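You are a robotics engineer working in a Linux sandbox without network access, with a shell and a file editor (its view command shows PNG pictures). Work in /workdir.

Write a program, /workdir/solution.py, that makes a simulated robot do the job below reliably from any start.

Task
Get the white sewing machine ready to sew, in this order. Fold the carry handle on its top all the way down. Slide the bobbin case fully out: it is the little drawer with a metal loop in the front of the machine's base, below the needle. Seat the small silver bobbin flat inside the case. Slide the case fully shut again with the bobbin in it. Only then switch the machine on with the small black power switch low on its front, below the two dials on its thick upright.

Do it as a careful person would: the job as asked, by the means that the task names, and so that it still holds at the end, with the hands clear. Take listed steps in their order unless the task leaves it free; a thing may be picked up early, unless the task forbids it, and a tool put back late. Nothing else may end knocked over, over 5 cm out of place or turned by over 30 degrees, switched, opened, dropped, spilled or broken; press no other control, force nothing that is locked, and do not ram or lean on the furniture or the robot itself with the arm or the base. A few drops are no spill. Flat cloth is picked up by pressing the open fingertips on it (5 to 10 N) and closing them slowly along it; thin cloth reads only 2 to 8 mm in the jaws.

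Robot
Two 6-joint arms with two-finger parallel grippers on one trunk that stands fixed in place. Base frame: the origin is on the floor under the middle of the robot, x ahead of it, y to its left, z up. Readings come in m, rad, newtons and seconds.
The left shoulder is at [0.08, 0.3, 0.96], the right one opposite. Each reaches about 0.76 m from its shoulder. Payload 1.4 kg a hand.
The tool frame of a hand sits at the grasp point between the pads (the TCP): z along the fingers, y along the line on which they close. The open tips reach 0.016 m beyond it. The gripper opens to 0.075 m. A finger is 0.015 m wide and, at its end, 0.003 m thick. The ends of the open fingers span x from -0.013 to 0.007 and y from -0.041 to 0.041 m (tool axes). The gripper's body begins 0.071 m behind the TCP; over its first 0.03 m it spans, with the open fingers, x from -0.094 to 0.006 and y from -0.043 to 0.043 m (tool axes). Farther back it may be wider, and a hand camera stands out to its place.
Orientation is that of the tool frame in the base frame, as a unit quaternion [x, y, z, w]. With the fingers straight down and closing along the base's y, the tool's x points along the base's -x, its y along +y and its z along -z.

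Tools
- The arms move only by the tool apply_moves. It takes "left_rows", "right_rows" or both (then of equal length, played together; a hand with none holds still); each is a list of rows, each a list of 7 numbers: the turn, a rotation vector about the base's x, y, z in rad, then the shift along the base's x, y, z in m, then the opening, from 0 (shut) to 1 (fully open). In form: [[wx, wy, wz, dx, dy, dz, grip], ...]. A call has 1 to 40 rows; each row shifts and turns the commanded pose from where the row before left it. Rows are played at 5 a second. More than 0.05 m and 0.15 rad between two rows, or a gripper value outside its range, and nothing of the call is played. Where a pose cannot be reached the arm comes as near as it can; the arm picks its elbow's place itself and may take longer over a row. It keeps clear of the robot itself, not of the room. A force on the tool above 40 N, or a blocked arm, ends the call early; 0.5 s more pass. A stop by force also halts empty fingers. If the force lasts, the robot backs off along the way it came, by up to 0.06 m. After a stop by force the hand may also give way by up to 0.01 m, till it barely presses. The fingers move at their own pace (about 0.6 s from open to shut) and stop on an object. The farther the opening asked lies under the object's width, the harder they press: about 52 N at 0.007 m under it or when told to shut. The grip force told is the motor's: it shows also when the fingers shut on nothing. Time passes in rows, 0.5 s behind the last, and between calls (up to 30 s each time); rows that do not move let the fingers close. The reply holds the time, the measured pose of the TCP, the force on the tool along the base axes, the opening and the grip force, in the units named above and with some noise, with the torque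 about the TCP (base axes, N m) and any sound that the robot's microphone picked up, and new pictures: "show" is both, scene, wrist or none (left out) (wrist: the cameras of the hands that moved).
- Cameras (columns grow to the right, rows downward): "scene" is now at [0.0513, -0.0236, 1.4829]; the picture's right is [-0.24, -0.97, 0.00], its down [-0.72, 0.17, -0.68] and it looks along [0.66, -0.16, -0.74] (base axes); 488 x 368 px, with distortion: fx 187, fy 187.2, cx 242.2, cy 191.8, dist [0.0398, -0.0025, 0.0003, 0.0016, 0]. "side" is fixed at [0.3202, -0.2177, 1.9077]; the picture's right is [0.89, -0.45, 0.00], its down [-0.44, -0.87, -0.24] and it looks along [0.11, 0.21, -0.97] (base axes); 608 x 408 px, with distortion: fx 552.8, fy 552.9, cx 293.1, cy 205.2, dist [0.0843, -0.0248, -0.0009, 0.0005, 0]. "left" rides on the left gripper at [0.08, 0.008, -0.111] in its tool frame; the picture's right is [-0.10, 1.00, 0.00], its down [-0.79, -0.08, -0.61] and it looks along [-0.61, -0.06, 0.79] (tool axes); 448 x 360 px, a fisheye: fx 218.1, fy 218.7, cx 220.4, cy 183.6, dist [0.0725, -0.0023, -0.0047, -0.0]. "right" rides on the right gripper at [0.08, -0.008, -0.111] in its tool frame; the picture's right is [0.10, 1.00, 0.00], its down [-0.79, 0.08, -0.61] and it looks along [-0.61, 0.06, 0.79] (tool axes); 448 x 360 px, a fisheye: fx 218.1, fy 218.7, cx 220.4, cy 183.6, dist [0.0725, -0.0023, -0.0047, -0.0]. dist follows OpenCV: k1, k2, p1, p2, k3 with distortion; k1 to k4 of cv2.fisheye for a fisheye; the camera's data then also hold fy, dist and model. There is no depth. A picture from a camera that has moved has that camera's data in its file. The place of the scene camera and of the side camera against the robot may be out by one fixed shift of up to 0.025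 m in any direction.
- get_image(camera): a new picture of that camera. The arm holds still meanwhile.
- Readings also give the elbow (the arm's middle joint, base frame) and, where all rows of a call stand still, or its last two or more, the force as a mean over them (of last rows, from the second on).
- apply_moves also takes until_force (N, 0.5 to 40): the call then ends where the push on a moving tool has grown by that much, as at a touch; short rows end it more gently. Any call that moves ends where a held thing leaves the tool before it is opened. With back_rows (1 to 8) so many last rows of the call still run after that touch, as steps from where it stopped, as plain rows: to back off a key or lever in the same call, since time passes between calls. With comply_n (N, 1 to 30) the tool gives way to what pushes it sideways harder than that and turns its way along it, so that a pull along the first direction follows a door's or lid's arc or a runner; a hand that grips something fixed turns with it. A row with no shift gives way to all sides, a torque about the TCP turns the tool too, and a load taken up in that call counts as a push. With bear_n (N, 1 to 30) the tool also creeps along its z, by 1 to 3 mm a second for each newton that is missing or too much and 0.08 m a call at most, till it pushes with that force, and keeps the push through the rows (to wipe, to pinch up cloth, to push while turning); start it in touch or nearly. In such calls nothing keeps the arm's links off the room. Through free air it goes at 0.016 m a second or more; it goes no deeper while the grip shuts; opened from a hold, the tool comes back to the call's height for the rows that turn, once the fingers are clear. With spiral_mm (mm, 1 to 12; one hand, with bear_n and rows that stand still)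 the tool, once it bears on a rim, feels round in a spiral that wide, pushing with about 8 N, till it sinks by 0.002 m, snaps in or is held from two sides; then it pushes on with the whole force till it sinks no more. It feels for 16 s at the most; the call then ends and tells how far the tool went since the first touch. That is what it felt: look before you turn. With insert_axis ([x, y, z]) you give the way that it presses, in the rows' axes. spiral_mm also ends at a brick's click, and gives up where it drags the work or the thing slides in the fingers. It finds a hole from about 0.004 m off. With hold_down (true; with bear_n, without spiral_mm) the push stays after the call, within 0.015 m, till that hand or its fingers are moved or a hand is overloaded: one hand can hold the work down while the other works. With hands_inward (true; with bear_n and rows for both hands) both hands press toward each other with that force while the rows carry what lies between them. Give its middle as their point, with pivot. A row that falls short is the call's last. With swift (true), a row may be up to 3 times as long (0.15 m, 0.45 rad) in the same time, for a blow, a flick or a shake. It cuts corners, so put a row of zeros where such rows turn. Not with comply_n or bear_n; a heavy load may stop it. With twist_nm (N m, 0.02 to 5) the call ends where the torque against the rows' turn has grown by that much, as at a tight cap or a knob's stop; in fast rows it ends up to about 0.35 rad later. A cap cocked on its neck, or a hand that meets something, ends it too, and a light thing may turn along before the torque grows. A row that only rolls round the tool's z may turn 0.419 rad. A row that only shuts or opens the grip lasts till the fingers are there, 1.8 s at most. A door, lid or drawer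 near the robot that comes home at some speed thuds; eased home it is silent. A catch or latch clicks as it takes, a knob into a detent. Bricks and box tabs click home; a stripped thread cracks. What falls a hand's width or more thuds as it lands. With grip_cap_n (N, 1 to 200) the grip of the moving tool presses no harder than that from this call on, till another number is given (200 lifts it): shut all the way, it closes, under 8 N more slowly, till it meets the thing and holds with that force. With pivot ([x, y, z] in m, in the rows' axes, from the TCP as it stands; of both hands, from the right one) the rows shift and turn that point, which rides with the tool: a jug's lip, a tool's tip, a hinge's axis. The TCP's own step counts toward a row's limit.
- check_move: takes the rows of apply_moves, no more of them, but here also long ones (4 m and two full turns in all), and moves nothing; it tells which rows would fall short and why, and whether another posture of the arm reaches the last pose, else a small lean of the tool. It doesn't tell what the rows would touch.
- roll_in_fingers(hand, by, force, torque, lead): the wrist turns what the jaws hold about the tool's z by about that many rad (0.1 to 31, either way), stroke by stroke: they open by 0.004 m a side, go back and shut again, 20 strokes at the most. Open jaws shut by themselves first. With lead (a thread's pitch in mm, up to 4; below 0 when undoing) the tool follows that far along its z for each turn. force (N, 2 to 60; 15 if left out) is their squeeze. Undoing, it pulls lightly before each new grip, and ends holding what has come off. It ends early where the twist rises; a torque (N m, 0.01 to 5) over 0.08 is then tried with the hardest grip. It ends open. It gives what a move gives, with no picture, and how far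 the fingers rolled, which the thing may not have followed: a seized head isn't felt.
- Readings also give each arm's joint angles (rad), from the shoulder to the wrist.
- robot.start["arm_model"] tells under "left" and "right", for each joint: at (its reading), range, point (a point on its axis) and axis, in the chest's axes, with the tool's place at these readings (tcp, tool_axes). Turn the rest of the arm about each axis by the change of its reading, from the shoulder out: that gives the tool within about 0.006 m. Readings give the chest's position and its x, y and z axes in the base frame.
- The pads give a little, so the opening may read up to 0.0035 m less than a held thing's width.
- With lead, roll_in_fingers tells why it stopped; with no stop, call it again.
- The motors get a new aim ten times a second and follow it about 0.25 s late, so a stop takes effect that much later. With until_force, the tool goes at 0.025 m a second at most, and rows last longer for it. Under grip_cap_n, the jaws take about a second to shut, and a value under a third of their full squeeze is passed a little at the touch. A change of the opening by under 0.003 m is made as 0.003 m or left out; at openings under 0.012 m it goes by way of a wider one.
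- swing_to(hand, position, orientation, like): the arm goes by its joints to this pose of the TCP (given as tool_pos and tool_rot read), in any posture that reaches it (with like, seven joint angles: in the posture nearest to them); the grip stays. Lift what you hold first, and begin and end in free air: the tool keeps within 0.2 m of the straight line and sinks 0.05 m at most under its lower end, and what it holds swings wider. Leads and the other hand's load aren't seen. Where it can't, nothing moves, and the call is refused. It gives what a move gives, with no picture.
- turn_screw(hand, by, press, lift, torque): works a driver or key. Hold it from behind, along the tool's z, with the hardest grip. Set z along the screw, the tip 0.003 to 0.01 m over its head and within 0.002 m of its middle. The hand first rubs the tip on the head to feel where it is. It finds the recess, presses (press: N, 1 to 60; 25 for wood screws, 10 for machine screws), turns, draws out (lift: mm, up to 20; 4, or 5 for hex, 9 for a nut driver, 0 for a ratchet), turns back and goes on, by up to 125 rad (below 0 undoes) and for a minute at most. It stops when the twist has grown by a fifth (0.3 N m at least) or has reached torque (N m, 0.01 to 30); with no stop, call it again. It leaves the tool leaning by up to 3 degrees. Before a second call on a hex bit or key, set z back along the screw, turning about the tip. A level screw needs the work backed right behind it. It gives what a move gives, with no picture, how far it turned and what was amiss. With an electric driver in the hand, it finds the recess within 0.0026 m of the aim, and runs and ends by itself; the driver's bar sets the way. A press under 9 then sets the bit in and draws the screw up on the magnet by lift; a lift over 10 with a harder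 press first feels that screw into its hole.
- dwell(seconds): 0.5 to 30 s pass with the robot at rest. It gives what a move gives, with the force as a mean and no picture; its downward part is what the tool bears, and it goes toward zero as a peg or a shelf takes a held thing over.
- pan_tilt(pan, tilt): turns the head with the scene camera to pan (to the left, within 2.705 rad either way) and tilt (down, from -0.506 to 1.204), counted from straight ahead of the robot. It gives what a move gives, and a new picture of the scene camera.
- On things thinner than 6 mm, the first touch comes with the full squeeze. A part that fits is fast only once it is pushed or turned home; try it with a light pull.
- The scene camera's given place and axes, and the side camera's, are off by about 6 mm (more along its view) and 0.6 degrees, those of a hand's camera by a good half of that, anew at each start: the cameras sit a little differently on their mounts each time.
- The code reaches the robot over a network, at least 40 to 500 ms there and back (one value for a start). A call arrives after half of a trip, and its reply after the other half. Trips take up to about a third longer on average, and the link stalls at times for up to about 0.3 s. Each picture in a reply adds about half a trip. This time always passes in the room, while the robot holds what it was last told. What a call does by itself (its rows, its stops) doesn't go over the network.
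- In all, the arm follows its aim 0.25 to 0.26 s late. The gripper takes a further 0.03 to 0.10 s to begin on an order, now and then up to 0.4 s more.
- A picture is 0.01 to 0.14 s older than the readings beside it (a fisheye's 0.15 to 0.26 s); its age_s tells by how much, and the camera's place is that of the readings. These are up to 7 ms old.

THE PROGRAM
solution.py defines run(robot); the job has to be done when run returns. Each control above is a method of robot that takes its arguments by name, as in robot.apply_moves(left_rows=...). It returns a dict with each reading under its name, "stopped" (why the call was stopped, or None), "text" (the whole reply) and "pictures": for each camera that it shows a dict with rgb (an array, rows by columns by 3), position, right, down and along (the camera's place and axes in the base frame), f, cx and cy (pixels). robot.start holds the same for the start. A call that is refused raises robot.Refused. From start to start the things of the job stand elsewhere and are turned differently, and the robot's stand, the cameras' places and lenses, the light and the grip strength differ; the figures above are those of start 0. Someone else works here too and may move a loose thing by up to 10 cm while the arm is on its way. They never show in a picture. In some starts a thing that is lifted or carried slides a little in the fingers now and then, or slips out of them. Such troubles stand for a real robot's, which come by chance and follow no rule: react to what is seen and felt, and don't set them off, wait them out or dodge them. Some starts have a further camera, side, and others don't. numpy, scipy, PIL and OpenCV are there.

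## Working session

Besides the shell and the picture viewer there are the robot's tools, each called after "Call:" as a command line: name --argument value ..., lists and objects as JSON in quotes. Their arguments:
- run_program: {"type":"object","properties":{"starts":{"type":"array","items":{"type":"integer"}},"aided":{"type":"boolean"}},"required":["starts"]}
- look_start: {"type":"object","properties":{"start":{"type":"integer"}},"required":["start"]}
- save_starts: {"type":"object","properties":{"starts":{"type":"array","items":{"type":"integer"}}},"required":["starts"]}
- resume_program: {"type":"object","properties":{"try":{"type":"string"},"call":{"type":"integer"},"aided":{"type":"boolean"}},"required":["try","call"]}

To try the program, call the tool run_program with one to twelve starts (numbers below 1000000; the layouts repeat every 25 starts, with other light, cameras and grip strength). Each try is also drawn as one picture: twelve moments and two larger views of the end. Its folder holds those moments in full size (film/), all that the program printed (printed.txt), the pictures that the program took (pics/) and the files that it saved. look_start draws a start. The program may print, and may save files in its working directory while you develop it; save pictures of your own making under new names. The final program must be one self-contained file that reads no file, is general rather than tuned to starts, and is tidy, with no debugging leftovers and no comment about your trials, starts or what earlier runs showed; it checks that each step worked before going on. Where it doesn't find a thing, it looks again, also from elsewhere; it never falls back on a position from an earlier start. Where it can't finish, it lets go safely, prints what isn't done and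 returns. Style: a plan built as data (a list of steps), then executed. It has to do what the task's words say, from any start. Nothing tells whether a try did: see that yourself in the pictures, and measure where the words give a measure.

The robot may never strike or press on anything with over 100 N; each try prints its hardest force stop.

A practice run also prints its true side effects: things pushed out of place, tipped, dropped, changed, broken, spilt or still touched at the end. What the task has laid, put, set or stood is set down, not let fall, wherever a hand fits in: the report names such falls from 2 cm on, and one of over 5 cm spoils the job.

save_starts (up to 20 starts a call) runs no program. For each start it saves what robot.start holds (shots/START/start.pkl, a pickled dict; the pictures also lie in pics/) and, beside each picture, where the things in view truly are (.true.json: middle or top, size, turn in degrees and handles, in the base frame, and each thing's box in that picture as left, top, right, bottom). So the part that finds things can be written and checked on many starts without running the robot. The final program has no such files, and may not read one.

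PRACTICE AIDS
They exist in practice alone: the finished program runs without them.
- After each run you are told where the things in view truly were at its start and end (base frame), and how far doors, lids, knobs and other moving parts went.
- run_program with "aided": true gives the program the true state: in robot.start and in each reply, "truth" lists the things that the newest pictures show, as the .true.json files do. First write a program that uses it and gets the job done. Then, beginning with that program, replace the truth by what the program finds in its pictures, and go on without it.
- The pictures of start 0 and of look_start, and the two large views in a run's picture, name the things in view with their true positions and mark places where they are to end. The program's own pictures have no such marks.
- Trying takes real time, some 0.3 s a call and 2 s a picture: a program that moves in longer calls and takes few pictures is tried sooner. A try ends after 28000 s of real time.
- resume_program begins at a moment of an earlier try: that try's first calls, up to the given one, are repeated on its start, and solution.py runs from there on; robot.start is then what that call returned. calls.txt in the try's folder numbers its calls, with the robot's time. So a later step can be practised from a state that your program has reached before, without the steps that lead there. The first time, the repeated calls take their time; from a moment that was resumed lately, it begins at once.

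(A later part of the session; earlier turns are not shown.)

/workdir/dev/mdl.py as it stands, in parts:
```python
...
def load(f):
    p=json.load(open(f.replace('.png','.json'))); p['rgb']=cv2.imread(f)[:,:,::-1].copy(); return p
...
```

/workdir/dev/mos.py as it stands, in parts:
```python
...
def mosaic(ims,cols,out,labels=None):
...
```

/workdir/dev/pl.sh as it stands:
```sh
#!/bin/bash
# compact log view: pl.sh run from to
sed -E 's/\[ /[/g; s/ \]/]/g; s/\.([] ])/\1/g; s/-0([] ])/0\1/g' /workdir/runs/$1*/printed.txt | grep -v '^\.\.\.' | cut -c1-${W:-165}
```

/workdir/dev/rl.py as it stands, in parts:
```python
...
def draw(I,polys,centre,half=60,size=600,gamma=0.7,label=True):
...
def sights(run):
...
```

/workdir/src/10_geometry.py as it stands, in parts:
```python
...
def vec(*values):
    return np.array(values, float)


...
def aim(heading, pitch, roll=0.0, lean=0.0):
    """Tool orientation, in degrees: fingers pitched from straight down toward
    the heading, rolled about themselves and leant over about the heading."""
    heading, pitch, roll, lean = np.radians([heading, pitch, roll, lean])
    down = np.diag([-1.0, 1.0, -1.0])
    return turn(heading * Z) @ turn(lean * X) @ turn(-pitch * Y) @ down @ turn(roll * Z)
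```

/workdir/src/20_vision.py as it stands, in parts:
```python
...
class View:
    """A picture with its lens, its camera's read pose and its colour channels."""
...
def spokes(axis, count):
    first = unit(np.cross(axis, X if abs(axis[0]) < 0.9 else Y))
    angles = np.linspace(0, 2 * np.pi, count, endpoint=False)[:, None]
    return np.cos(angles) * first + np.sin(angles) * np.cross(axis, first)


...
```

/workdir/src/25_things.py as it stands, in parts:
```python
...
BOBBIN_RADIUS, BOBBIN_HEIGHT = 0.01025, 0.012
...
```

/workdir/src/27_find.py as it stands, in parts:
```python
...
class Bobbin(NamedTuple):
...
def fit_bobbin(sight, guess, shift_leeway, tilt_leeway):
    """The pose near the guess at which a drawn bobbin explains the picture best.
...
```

```bash
cd /workdir && cat dev/rl.py dev/t18.py; cat dev/mos.py; cat dev/z.py
```

```text
from par import *
def runlog(run):
    run=glob.glob(f'/workdir/runs/{run}_*')[0] if len(run)<=4 else run; return pickle.load(open(run+'/log.pkl','rb')),int(run.split('start')[1])
def tr(r,name):
    for t in r.get('truth') or []:
        if t['name']==name: return t
def views(run,cams=('left','right')):
    L,st=runlog(run); M=true_machine(st); out=[]; case=0
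    for cam in cams:
        S=[];last=None
        for i,(tag,r) in enumerate(L):
            if 'left_tool_pos' in r: last=r
            if tr(r,'bobbin case'): case=tr(r,'bobbin case')['now']
            if cam in r['pictures']:
                T=Pose(Rotation.from_quat(last[cam+'_tool_rot']).as_matrix(),vec(*last[cam+'_tool_pos']))
                S.append(dict(start=st,cam=cam,pic=r['pictures'][cam],tool=T,w=last[cam+'_width'],k=i+1,case=case,reply=r,q=last[cam+'_joint angles']))
        mount=calib(S[:3]); tw=None
        for s in S:
            v=View(s['pic'])
            for h in hand_hulls(s['w']): v.cover(mount.inverse().apply(h))
            T=M.inverse()@s['tool']; g=T@mount; m=machine_model(s['case'])
            starts=[np.zeros(6)]+[np.r_[k*.05*a,0,0,0] for a in np.eye(3) for k in(-1,1)]+([tw] if tw is not None else [])
            f=max([fit_camera(v,m,g,[.06]*3+[.006]*3,T.pos,start=w) for w in starts],key=lambda f:f.support)
            s.update(view=v,guess=g,camera=f.camera,about=T.pos,T=T,mount=mount,arg=(s['case'],),share=f.share,support=f.support,fit=f)
            if f.share>0.5 or tw is None: tw=np.r_[turn_between(g.rot,f.camera.rot),(f.camera@mount.inverse()).pos-T.pos]
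            out.append(s)
    return out
def draw(I,polys,centre,half=60,size=600,gamma=0.7,label=True):
    v=I['view']; cam=I['camera']; c=v.project(cam.inverse().apply(np.array(centre,float))); x0,y0=np.rint(c-half).astype(int); sc=size/(2*half)
    im=cv2.copyMakeBorder(I['pic']['rgb'][:,:,::-1],400,400,400,400,0)[y0+400:y0+400+2*half,x0+400:x0+400+2*half]
    im=cv2.resize((255*(im/255.)**gamma).astype(np.uint8),(size,size),interpolation=cv2.INTER_CUBIC)
    for P,col in polys:
        px=(v.project(cam.inverse().apply(np.array(P,float)))-(x0,y0)+.5)*sc-.5
        cv2.polylines(im,[np.rint(px*8).astype(np.int32)],False,col,1,cv2.LINE_AA,3)
    if label: cv2.putText(im,f"{I['start']} {I['cam']} {I['k']}",(5,18),0,.55,(0,255,255),1)
    return im
def sights(run):
    run=glob.glob(f'/workdir/runs/{run}*')[0]; L=pickle.load(open(run+'/log.pkl','rb')); S=pickle.load(open(run+'/sights.pkl','rb')); st=int(run.split('start')[1])
    for s in S:
        r=L[s['k']-1][1]; s['pic']=r['pictures'][s['hand']]; v=View(s['pic']); s['camera']=Pose(*s['camera']); s['tool']=Pose(*s['tool']); s['mount']=Pose(*s['mount'])
        for h in hand_hulls(s['w']): v.cover(s['mount'].inverse().apply(h))
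        s.update(view=v,start=st,cam=s['hand'],reply=r)
        T={}
        for _,q in L[:s['k']]: T.update({t['name']:t for t in q.get('truth') or []})
        s['T']=T
        if 'bobbin' in T:
            m=T['sewing machine']; M=Pose(turn(np.radians(m['yaw'])*Z),vec(*m['centre'][:2],0.77)); s['bobbin']=M.inverse().apply(vec(*T['bobbin']['centre'])); s['tilt']=T['bobbin']['tilt']
    return S
from rl import *
import time,collections
Sg=collections.namedtuple('Sg','view camera')
rng=np.random.default_rng(0)
for run,a,b in(('012_start2',85,148),('012_start16',89,143)):
  for I in sights(run):
    if a<=I['k']<=b:
        inhand=0.019<I['w']<0.0203 and I['tilt']>0 or (I['bobbin'][2]>0.045)
        ax=Z if not inhand else I['tool'].rot@(aim(0,15).T@Z)
        g=Bobbin(I['bobbin']+rng.normal(size=3)*0.002,ax); t=time.time()
        f=fit_bobbin(Sg(I['view'],I['camera']),g,vec(.01,.01,.01),0.2); e=f.middle-I['bobbin']; ray=unit(I['bobbin']-I['camera'].pos)
        print(I['start'],I['k'],'hand' if inhand else '    ',(I['bobbin']*1000).round(),'err',(e*1000).round(1),'ray %.1f'%(e@ray*1000),'tilt %.0f/%d'%(np.degrees(np.arccos(abs(f.axis[2]))),I['tilt']),'like %.2f'%f.likeness,'%.2fs'%(time.time()-t),'dist %.0f'%(norm(I['bobbin']-I['camera'].pos)*1000))
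import cv2, sys, numpy as np, os
def mosaic(ims,cols,out,labels=None):
    H=max(i.shape[0] for i in ims);W=max(i.shape[1] for i in ims)
    rows=(len(ims)+cols-1)//cols
    o=np.zeros((rows*H,cols*W,3),np.uint8)
    for k,i in enumerate(ims):
        i=i.copy()
        if labels: cv2.putText(i,str(labels[k]),(5,18),0,0.55,(0,255,255),1)
        o[k//cols*H:k//cols*H+i.shape[0],k%cols*W:k%cols*W+i.shape[1]]=i
    cv2.imwrite(out,o)
if __name__=='__main__':
    out,cols,sc=sys.argv[1],int(sys.argv[2]),float(sys.argv[3]); fs=sys.argv[4:]
    mosaic([cv2.resize(cv2.imread(f),None,fx=sc,fy=sc,interpolation=cv2.INTER_CUBIC) for f in fs],cols,out,[os.path.basename(f) for f in fs])
import cv2,sys,numpy as np
sys.path.insert(0,'/workdir/dev')
from mos import mosaic
# z.py out cols size file:x,y,half ...
out,cols,size=sys.argv[1],int(sys.argv[2]),int(sys.argv[3]);ims=[];lab=[]
for a in sys.argv[4:]:
    f,c=a.split(':');x,y,h=map(int,c.split(','));im=cv2.imread(f)
    im=cv2.copyMakeBorder(im,h,h,h,h,0)[y:y+2*h,x:x+2*h]
    im=(255*(im/255.)**0.7).astype(np.uint8)
    ims.append(cv2.resize(im,(size,size),interpolation=cv2.INTER_CUBIC));lab.append(f.split('/')[-1]+' '+c)
mosaic(ims,cols,out,lab)
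```

```bash
cd /workdir && W=200 dev/pl.sh 012_start2 | sed -n '/seat the bobbin/,/slide the bobbin case shut/p'; time python3 dev/t18.py 2>&1 | tail -50
```

```text
== seat the bobbin in the case 84.3
83 travel l at[-257.1 -140.8 138] miss[2.9 -0.8 -2][0.5 -0.1 0.2] F[-0.3 0.2 -0.1] w0.0204 | H85.0 C0.052 P0.0 B[-441 -71 6]0 M[0.58, -0.028]-45.0
84 open l at[-258.4 -140.6 136.8] F[-0.4 0.2 1.1] w0.0445 | H85.0 C0.052 P0.0 B[-441 -71 6]0 M[0.58, -0.028]-45.0
85 look 0.79 145 d[1.2 0.5 -1.9][-0.2 -0.7 -0.8] now[-257.2 -140.1 135]
       check_move left hand would fall short row 1, 2, 3 (row 1: the arm would meet the robot's body; short by 0.044 m and 0.105 rad; no clear posture reaches the last pose fr
       check_move left hand would fall short row 1, 2, 3 (row 1: the arm would meet the robot's body; short by 0.037 m and 0.052 rad; no clear posture reaches the last pose fr
       check_move left hand would fall short row 1, 2, 3 (row 1: the arm would meet the robot's body; short by 0.036 m and 0.14 rad; no clear posture reaches the last pose fro
       check_move left hand would fall short row 1, 2, 3 (row 1: the arm would meet the robot's body; short by 0.018 m and 0.035 rad; no clear posture reaches the last pose fr
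       check_move left hand would fall short row 1, 2, 3 (row 1: the arm would meet the robot's body; short by 0.061 m and 0.175 rad; no clear posture reaches the last pose fr
       check_move left hand would fall short row 2, 3 (row 2: the arm would meet the robot's body; short by 0.012 m and 0.0 rad; no clear posture reaches the last pose from he
       check_move left hand would fall short row 2, 3 (row 2: the arm would meet the robot's body; short by 0.036 m and 0.0 rad; no clear posture reaches the last pose from he
95 travel l at[-437.6 -70.2 118.7] miss[3.9 1.3 1.6][0.7 -0.2 0.4] F[-0.3 0.2 -2.5] w0.0445 | H85.0 C0.052 P0.0 B[-441 -71 6]0 M[0.58, -0.028]-45.0
96 look 0.83 51 d[-3.6 3.6 -4.7][1.5 -0.6 1.1] now[-441.2 -66.7 113.9]
97 guide l at[-440.3 -71 69.2] miss[1.3 0.6 2.2][0.4 -0.3 0.3] F[0.1 0.1 -2.3] w0.0445 | H85.0 C0.052 P0.0 B[-441 -71 6]0 M[0.58, -0.028]-45.0
98 look 0.95 35 d[-0.1 2.3 0.3][0.4 0 0.5] now[-440.3 -68.7 69.6]
100 guide l at[-441.6 -72.6 39.2] miss[-0.1 -1 0.1][-0.1 0.2 0] F[0.3 0.3 -4.3] w0.0445 | H85.0 C0.052 P0.0 B[-441 -71 6]0 M[0.58, -0.028]-45.0
101 look 0.84 26 d[0 0 0][0 0 0] now[-441.6 -72.6 39.2] UNPLACED
104 guide l at[-441.7 -71.5 17.2] miss[-0.1 0.1 0.1][0 0 -0.2] F[0.5 0.2 -5.7] w0.0445 | H85.0 C0.052 P0.0 B[-441 -71 6]0 M[0.58, -0.028]-45.0
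105 look 0.00 0 d[0 0 0][0 0 0] now[-441.7 -71.5 17.2] UNPLACED
106 open l at[-442.4 -72.1 15.8] F[0.2 0.2 -2.4] w0.0201 | H85.0 C0.052 P0.0 B[-442 -67 6]1 M[0.58, -0.028]-45.0
107 look 0.00 0 d[0 0 0][0 0 0] now[-442.4 -72.1 15.8] UNPLACED
109 look 0.93 13 d[0 0 0][0 0 0] now[-444.5 -73.6 63.7] UNPLACED
111 travel l at[-189.4 -132.5 96.9] miss[-0.8 -1.9 2.2][-0.3 -0.4 0.1] F[0 0.4 0] w0.0201 | H85.0 C0.052 P0.0 B[-186 -136 91]13 M[0.58, -0.028]-45.0
112 look 0.67 216 d[3.1 -6.7 6.6][-1.6 0.9 -1.2] now[-186.3 -139.2 103.5]
114 look 0.67 233 d[-0.2 1.1 0.1][0.2 0.2 -0.1] now[-142.6 -116.5 81.6]
118 guide l at[-139.2 -114.6 77.5] miss[-0.6 0 -2.2][0 0.3 -0.1] F[0.2 0.1 -0.7] w0.0201 | H85.0 C0.052 P0.0 B[-139 -112 64]14 M[0.58, -0.028]-45.0
119 look 0.67 231 d[0 0.7 -0.3][0 -0.1 0.1] now[-139.3 -113.9 77.2]
121 guide l at[-139 -110.1 61.4] miss[-0.4 0.5 -0.3][-0.1 0 0.3] F[1.5 0.7 -4.2] w0.0201 | H85.0 C0.052 P0.0 B[-139 -107 49]14 M[0.58, -0.028]-45.0
122 look 0.69 215 d[0 0 0][0 0.1 0] now[-139 -110.1 61.3]
127 guide l at[-137.1 -109.8 52.1] miss[1.5 0.8 2.5][0.2 -0.2 0] F[3.3 0.8 -8.5] w0.0201 | H85.0 C0.052 P0.0 B[-136 -107 41]10 M[0.58, -0.028]-45.0
128 look 0.69 202 d[0 0.5 1.1][-0.1 0 0] now[-137.1 -109.3 53.2]
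129 open l at[-135.2 -108.9 52.7] F[2.7 0.6 -7.7] w0.0269 | H85.0 C0.0519 P0.0 B[-136 -106 39]0 M[0.58, -0.028]-45.0
130 look 0.68 200 d[0 0.9 0.3][0 0 0.1] now[-135.2 -108 53]
134 guide l at[-138 -115.7 79.8] miss[0.6 -1.1 0.2][-0.3 -0.1 0] F[-0.2 -0.3 1.4] w0.0269 | H85.0 C0.0519 P0.0 B[-136 -106 39]0 M[0.58, -0.028]-45.0
135 look 0.67 225 d[-0.2 -0.3 -1.3][0.1 0.1 0.1] now[-138.2 -116 78.5]
137 travel l at[-166.5 -139.2 99] miss[1 1.5 -3.2][-0.1 0.8 -0.2] F[0.2 -0.3 0.1] w0.0269 | H85.0 C0.0519 P0.0 B[-136 -106 39]0 M[0.58, -0.028]-45.0
138 look 0.72 236 d[-0.2 -1.7 1.2][-0.1 0 0.2] now[-166.7 -140.9 100.2]
== slide the bobbin case shut 134.2
2 85      [-441.  -71.    6.] err [ 0.3 -0.3  1.3] ray -1.3 tilt 0/0 like 0.00 0.00s dist 235
2 96      [-441.  -71.    6.] err [-0.  -5.7 -4.7] ray 3.9 tilt 3/0 like 0.93 0.11s dist 218
2 98      [-441.  -71.    6.] err [-1.  -4.2 -5.2] ray 3.5 tilt 1/0 like 0.95 0.12s dist 181
2 101      [-441.  -71.    6.] err [-0.5 -4.9 -5.2] ray 3.2 tilt 3/0 like 0.90 0.16s dist 159
2 105      [-441.  -71.    6.] err [-41.5  -3.2  31.8] ray -52.2 tilt 29/0 like 0.00 0.19s dist 143
2 107 hand [-442.  -67.    6.] err [-10.6  -8.5  12.6] ray -16.9 tilt 3/1 like 0.00 0.16s dist 142
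2 109 hand [-445.  -69.   53.] err [ 0.5 -5.5 -2.3] ray 1.5 tilt 21/1 like 0.00 0.20s dist 142
2 112 hand [-186. -136.   91.] err [ 6.8 -0.9 -5. ] ray 8.5 tilt 17/13 like 0.91 0.18s dist 142
2 114 hand [-142. -114.   69.] err [ 7.  -0.1 -5.2] ray 8.7 tilt 18/14 like 0.95 0.14s dist 142
2 119 hand [-139. -112.   64.] err [ 3.1  0.2 -2.2] ray 3.8 tilt 16/14 like 0.94 0.17s dist 143
2 122 hand [-139. -107.   49.] err [ 3.2 -0.2 -2.9] ray 4.2 tilt 17/14 like 0.94 0.15s dist 142
2 128 hand [-136. -107.   41.] err [ 5.5 -0.  -4.6] ray 7.1 tilt 10/10 like 0.95 0.17s dist 142
2 130      [-136. -106.   39.] err [ 4.4  0.7 -3.4] ray 5.5 tilt 4/0 like 0.95 0.18s dist 142
2 135      [-136. -106.   39.] err [ 6.3 -0.1 -1.8] ray 5.9 tilt 15/0 like 0.00 0.13s dist 160
2 138      [-136. -106.   39.] err [ 7.3  2.3 -7. ] ray 10.3 tilt 2/0 like 0.92 0.09s dist 197
2 142      [-136. -106.   39.] err [ 7.   2.  -6.1] ray 9.4 tilt 3/0 like 0.93 0.11s dist 198
2 144      [-136. -106.   39.] err [11.5  6.4 -9. ] ray 15.9 tilt 1/0 like 0.92 0.12s dist 170
2 148      [-136. -106.   39.] err [ 7.1  4.7 -5.2] ray 9.9 tilt 5/0 like 0.94 0.13s dist 168
16 89      [-291.  -40.    6.] err [-1.8 -4.   5.3] ray -6.8 tilt 2/0 like 0.00 0.07s dist 256
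16 96      [-291.  -40.    6.] err [-2.5 -2.3  4.4] ray -5.4 tilt 2/0 like 0.94 0.06s dist 233
16 99      [-291.  -40.    6.] err [-1.  -0.1  0.6] ray -1.1 tilt 1/0 like 0.97 0.10s dist 186
16 101      [-291.  -40.    6.] err [-2.   1.   0.9] ray -1.7 tilt 2/0 like 0.94 0.11s dist 168
16 106      [-291.  -40.    6.] err [ 5.7  4.4 -3.9] ray 7.7 tilt 10/0 like 0.00 0.13s dist 155
16 108      [-291.  -40.    6.] err [-2.   1.4  0.3] ray -1.2 tilt 4/0 like 0.97 0.16s dist 154
16 110 hand [-294.  -42.   51.] err [ 0.4  2.1 -0.1] ray 0.9 tilt 1/0 like 0.97 0.15s dist 156
16 114 hand [-189. -135.   81.] err [-1.4 -1.2  0.9] ray -1.7 tilt 13/13 like 0.90 0.10s dist 148
16 116 hand [-145. -111.   74.] err [ 8.5  0.2 -5.6] ray 10.2 tilt 19/14 like 0.96 0.17s dist 148
16 118 hand [-139. -112.   73.] err [ 2.4 -0.5 -2.2] ray 3.1 tilt 17/14 like 0.96 0.19s dist 148
16 121 hand [-140. -109.   55.] err [ 4.7 -0.6 -3.1] ray 5.6 tilt 16/14 like 0.96 0.16s dist 148
16 124 hand [-139. -108.   43.] err [-30.3  -3.6  25.5] ray -39.5 tilt 20/14 like 0.00 0.18s dist 149
16 126      [-139. -109.   39.] err [10.4  0.6 -6.7] ray 12.4 tilt 5/0 like 0.98 0.17s dist 151
16 131      [-139. -109.   39.] err [ 3.9 -0.  -3.8] ray 5.4 tilt 2/0 like 0.92 0.12s dist 170
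16 134      [-139. -109.   39.] err [ 9.   2.3 -7.3] ray 11.8 tilt 3/0 like 0.96 0.09s dist 202
16 138      [-139. -109.   39.] err [ 8.4  2.1 -6.5] ray 10.9 tilt 3/0 like 0.96 0.09s dist 202
16 140      [-139. -109.   39.] err [ 8.7  4.2 -6. ] ray 11.4 tilt 4/0 like 0.96 0.12s dist 173
16 143      [-139. -109.   39.] err [10.4  5.7 -7.3] ray 13.9 tilt 4/0 like 0.96 0.11s dist 172
real	0m7.524s
user	0m6.959s
sys	0m0.709s
```

```bash
cd /workdir && cat dev/par.py | head -40; cat > dev/t19.py <<'EOF'
from rl import *
from mos import mosaic
import collections
Sg=collections.namedtuple('Sg','view camera')
def rings(b,col):
    s=spokes(b.axis,24); s=np.r_[s,s[:1]]
    return [(b.middle+h*b.axis+BOBBIN_RADIUS*s,col) for h in(-.006,.006)]
ims=[]
for run,ks in(('012_start2',(96,101,105,109,114,130,135,144)),('012_start16',(89,99,106,110,124,126,134,140))):
  for I in sights(run):
    if I['k'] in ks:
        inhand=0.019<I['w']<0.0203 and I['tilt']>0 or (I['bobbin'][2]>0.045)
        ax=Z if not inhand else I['tool'].rot@(aim(0,15).T@Z)
        g=Bobbin(I['bobbin'],ax)
        f=fit_bobbin(Sg(I['view'],I['camera']),g,vec(.01,.01,.01),0.2)
        ims.append(draw(I,rings(f,(0,255,0)),I['bobbin'],half=32,size=380))
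mosaic(ims,4,'dev/a.png')
EOF
python3 dev/t19.py
```

```text
from mdl import *
P0=dict(bx=.2,by=.085,bz=.07,bz0=.002,br=.005,ux0=.07,ux1=.2,uy=.065,uz=.28,ur=.015,ax0=-.18,ay=.05,az0=.19,az1=.293,ar=.015,hx0=-.18,hx1=-.09,hy=.05,hz=.15,hr=.012,
 s0=.012,s1=.017,sp=.0005,d1y=-.083,d1r=.0125,d2y=-.083,d2r=.018,d3y=-.068,d3r=.0115,dt=.006,ky=-.055,kr=.011,fx=.023,fz0=.03,fz1=.056,fy=-.089)
def machine(p,out=0.0):
    class o: pass
    o.__dict__; q=type('q',(),p)
    B=[(vec(-q.bx,-q.by,q.bz0),vec(q.bx,q.by,q.bz),q.br),(vec(q.ux0,-q.uy,0.066),vec(q.ux1,q.uy,q.uz),q.ur),(vec(q.ax0,-q.ay,q.az0),vec(.09,q.ay,q.az1),q.ar),(vec(q.hx0,-q.hy,q.hz),vec(q.hx1,q.hy,.215),q.hr)]
    E=[box(lo,hi,r,WARM,step=0.008 if i==0 else 0.012,weight=0.5) for i,(lo,hi,r) in enumerate(B)]
    for z,s in((q.s0,-1),(q.s1,1)):
        E.append(line(vec(-.192,-q.by-q.sp,z),vec(.192,-q.by-q.sp,z),s*Z,RED,face=-Y))
        E.append(line(vec(-q.bx-q.sp,-.078,z),vec(-q.bx-q.sp,.078,z),s*Z,RED,face=-X))
    E+=[disc(vec(.135,q.d1y,.15),-Y,q.d1r,q.dt,BRIGHT),disc(vec(.135,q.d2y,.225),-Y,q.d2r,q.dt,BRIGHT),disc(vec(-.06,q.d3y,.25),-Y,q.d3r,q.dt,BRIGHT),disc(vec(-.15,q.ky,.185),-Y,q.kr,.003,RED)]
    E.append(box(vec(-.135-q.fx,q.fy-out,q.fz0),vec(-.135+q.fx,q.fy+.003-out,q.fz1),0.0,UNTEAL,step=0.004))
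    return Model(np.concatenate(E),np.array([[lo+0.3*r,hi-0.3*r] for lo,hi,r in B]))

F0=dict(i0=.0155,i1=.0155,i2=.0142,i3=.0088,i4=.0008,i5=-.0112,t0=.003,t1=.0048,t2=.0066,t3=.0079,t4=.0138,t5=.0197,e=.0155)
def fingers(p,w=0.075):
    q=type('q',(),p);E=[]
    for s in(-1,1):
        inner=[vec(x,s*w/2,z) for x,z in zip((.004,-.003,-.0063,-.011,-.0182,-.0256),(q.i0,q.i1,q.i2,q.i3,q.i4,q.i5))]
        outer=[vec(.006,s*(w/2+t),z) for t,z in zip((q.t0,q.t1,q.t2,q.t3,q.t4,q.t5),(.012,.002,-.009,-.0135,-.027,-.042))]
        E+=[line(a,b,-s*Y,RED,step=.003,face=X) for a,b in zip(inner,inner[1:])]+[line(a,b,s*Y,RED,step=.003,face=X) for a,b in zip(outer,outer[1:])]
        E.append(line(vec(.005,s*(w/2+.0008),q.e),vec(.005,s*(w/2+.0022),q.e),Z,RED,face=X,weight=6))
    return Model(np.concatenate(E))
def cover_hand(v,mount,w):
    inv=mount.inverse()
    for s in(-1,1):
        for pts in ([(.006,0,.016),(-.006,0,.016),(.006,.003,.016),(.006,.008,-.014),(.006,0,-.014),(-.028,0,-.014),(-.028,.008,-.014)],[(.006,.008,-.014),(.006,0,-.014),(-.028,0,-.014),(.008,.025,-.055),(.008,0,-.055),(-.07,0,-.075),(.008,.022,-.075),(.008,0,-.075)]):
            P=np.array(pts); P[:,1]=s*(P[:,1]+w/2); v.cover(inv.apply(P))
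    v.cover(inv.apply(np.array([(x,y,z) for x in(.008,-.09) for y in(-.045,0,.045) for z in(-.068,-.12,-.2)])))
def shots(runs,cams=('left','right')):
    out=[]
    for run in runs:
        run=glob.glob(f'/workdir/runs/{run}_*')[0]; st=int(run.split('start')[1]); L=pickle.load(open(run+'/log.pkl','rb')); last=None;k=0
        if run[14:17] in('003','004'): L=[('',pickle.load(open(f'/workdir/shots/{st}/start.pkl','rb')))]+L
        for tag,r in L:
            if 'left_tool_pos' in r: last=r
            for c,p in r['pictures'].items():
                if c in cams and last is not None:
                    T=Pose(Rotation.from_quat(last[c+'_tool_rot']).as_matrix(),vec(*last[c+'_tool_pos']))
```

View /workdir/dev/a.png

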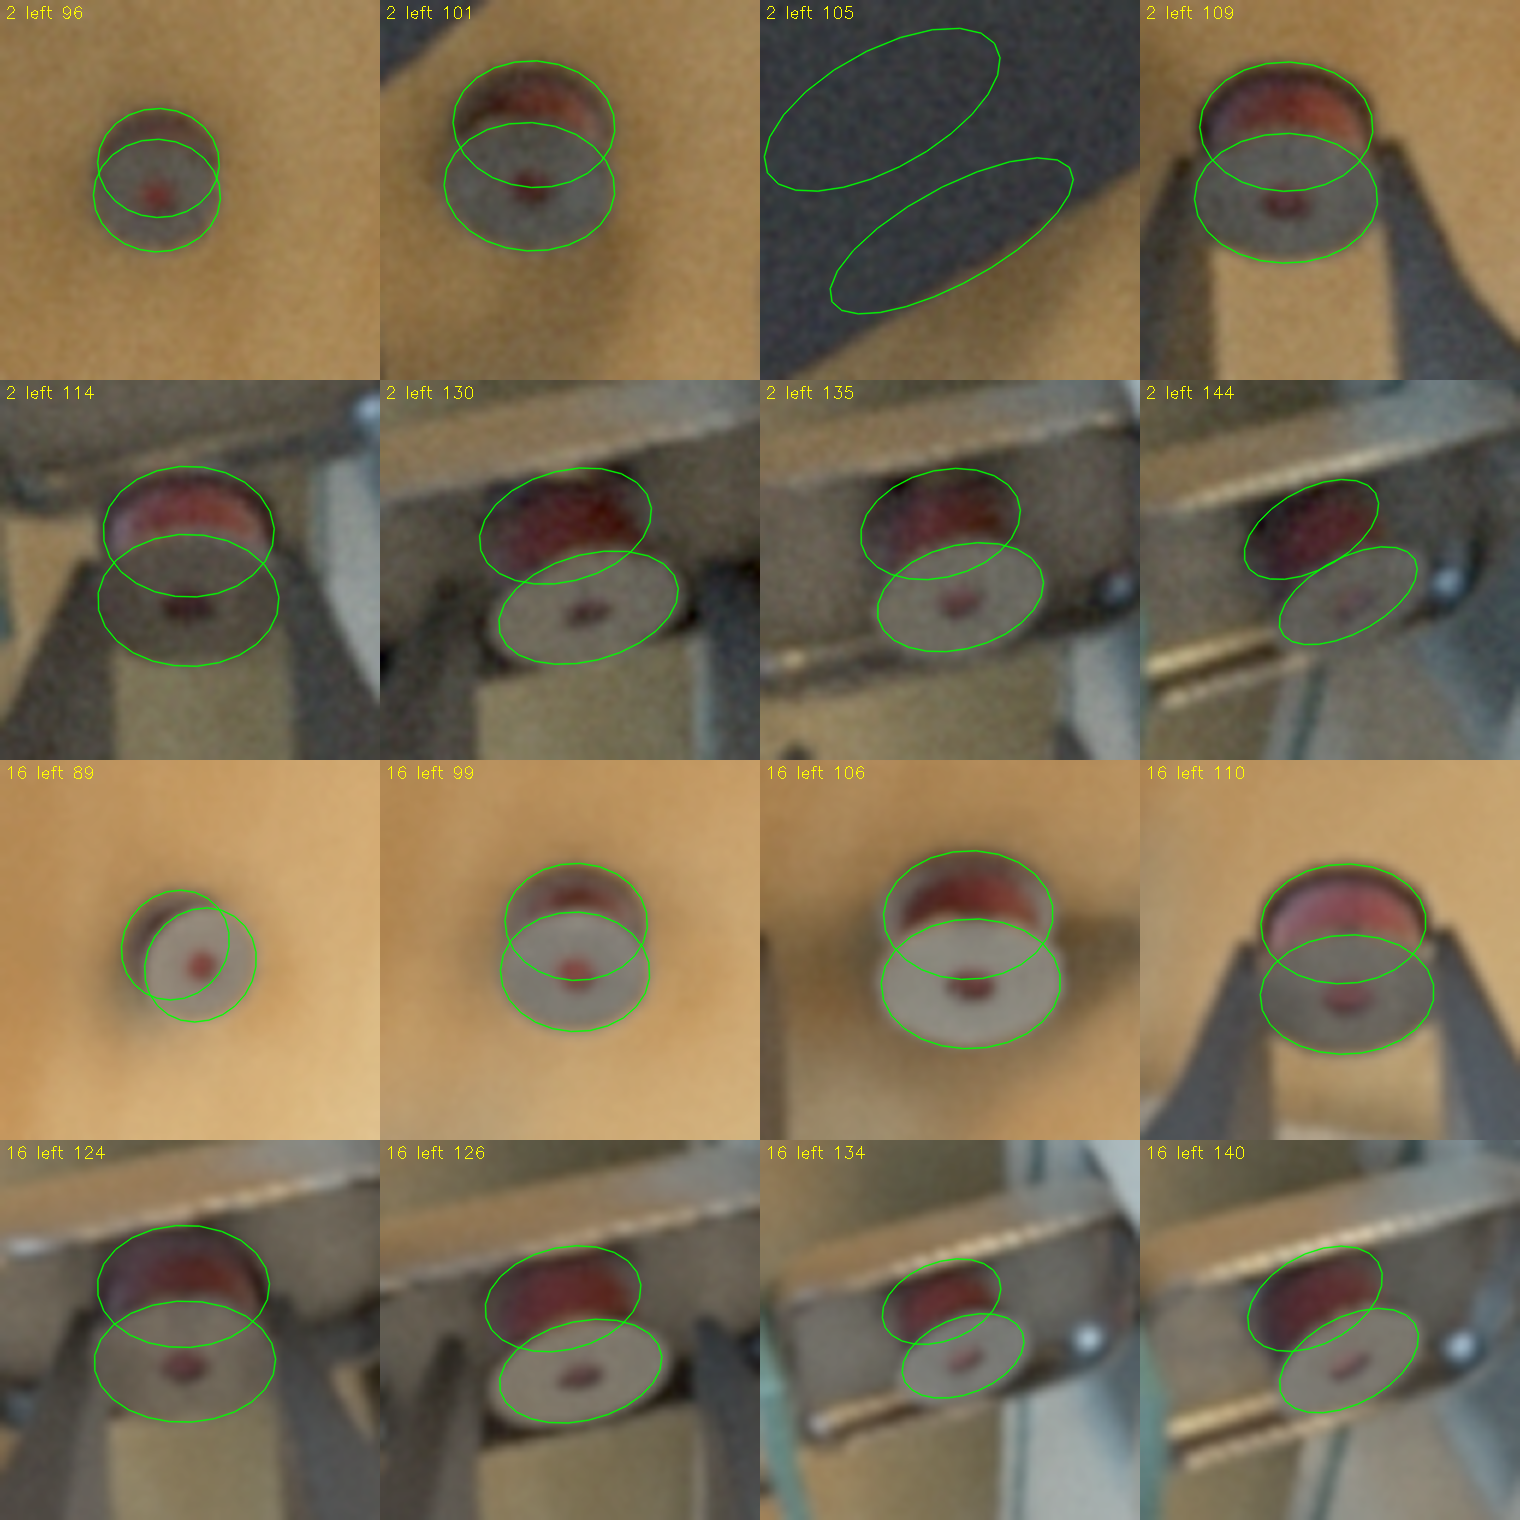

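```bash
cd /workdir && cat dev/mdl.py | head -40; cat > dev/t20.py <<'EOF'
from rl import *
from mos import mosaic
import json
ims=[]
for st in range(40):
    S=pickle.load(open(f'/workdir/shots/{st}/start.pkl','rb'))
    T=None
    for cam in('scene','left'):
        j=json.load(open(glob.glob(f'/workdir/shots/{st}/pics/*{cam}.true.json')[0]))
        j=j if isinstance(j,list) else j.get('things',j)
        for t in j:
            if t['name']=='bobbin': T=t
    for cam,half in(('left',22),('scene',11)):
        p=S['pictures'][cam]; v=View(p)
        ims.append(draw(dict(view=v,camera=v.pose,pic=p,start=st,cam=cam,k=''),[],vec(*T['centre']),half=half,size=150))
mosaic(ims,10,'dev/a.png')
EOF
python3 dev/t20.py
```

```text
import sys,glob,json,pickle
for f in sorted(glob.glob('/workdir/src/[12]*.py')): exec(compile(open(f).read(),f,'exec'))
sys.path.insert(0,'/workdir/dev')
from mos import mosaic
np.set_printoptions(precision=4,suppress=True,linewidth=170)
def load(f):
    p=json.load(open(f.replace('.png','.json'))); p['rgb']=cv2.imread(f)[:,:,::-1].copy(); return p
def true_machine(start):
    s={14:.1,16:-.1,17:.05,19:.05,21:.1,23:.1,24:.1}.get(start%25,0)
    return Pose(turn(-np.pi/4*Z),vec(0.58+s*.70711,-0.028-s*.70711,0.77))
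def overlay(view,model,camera,sc=2,crop=None,raw=None):
    im=(255*(np.clip(view.rgb if raw is None else raw,0,255)[:,:,::-1]/255.)**0.75).astype(np.uint8)
    im[view.free==0]=(im[view.free==0]*0.6+np.array([60,0,0])).astype(np.uint8)
    im=cv2.resize(im,None,fx=sc,fy=sc,interpolation=cv2.INTER_CUBIC)
    e,P,px,n=visible_edges(view,model,camera)
    if len(e):
        off,cl=match_edges(view,e,px,n,2.5)
        for p,o,c in zip(px,off,cl):
            cv2.circle(im,tuple(np.rint(((p+.5)*sc-.5)*8).astype(int)),10,(0,255,0) if c>0.3 and abs(o)<1 else (0,255,255) if c>0.3 else (0,0,255),-1,cv2.LINE_AA,3)
    if crop is not None: im=im[int(crop[1]*sc):int(crop[3]*sc),int(crop[0]*sc):int(crop[2]*sc)]
    return im
```

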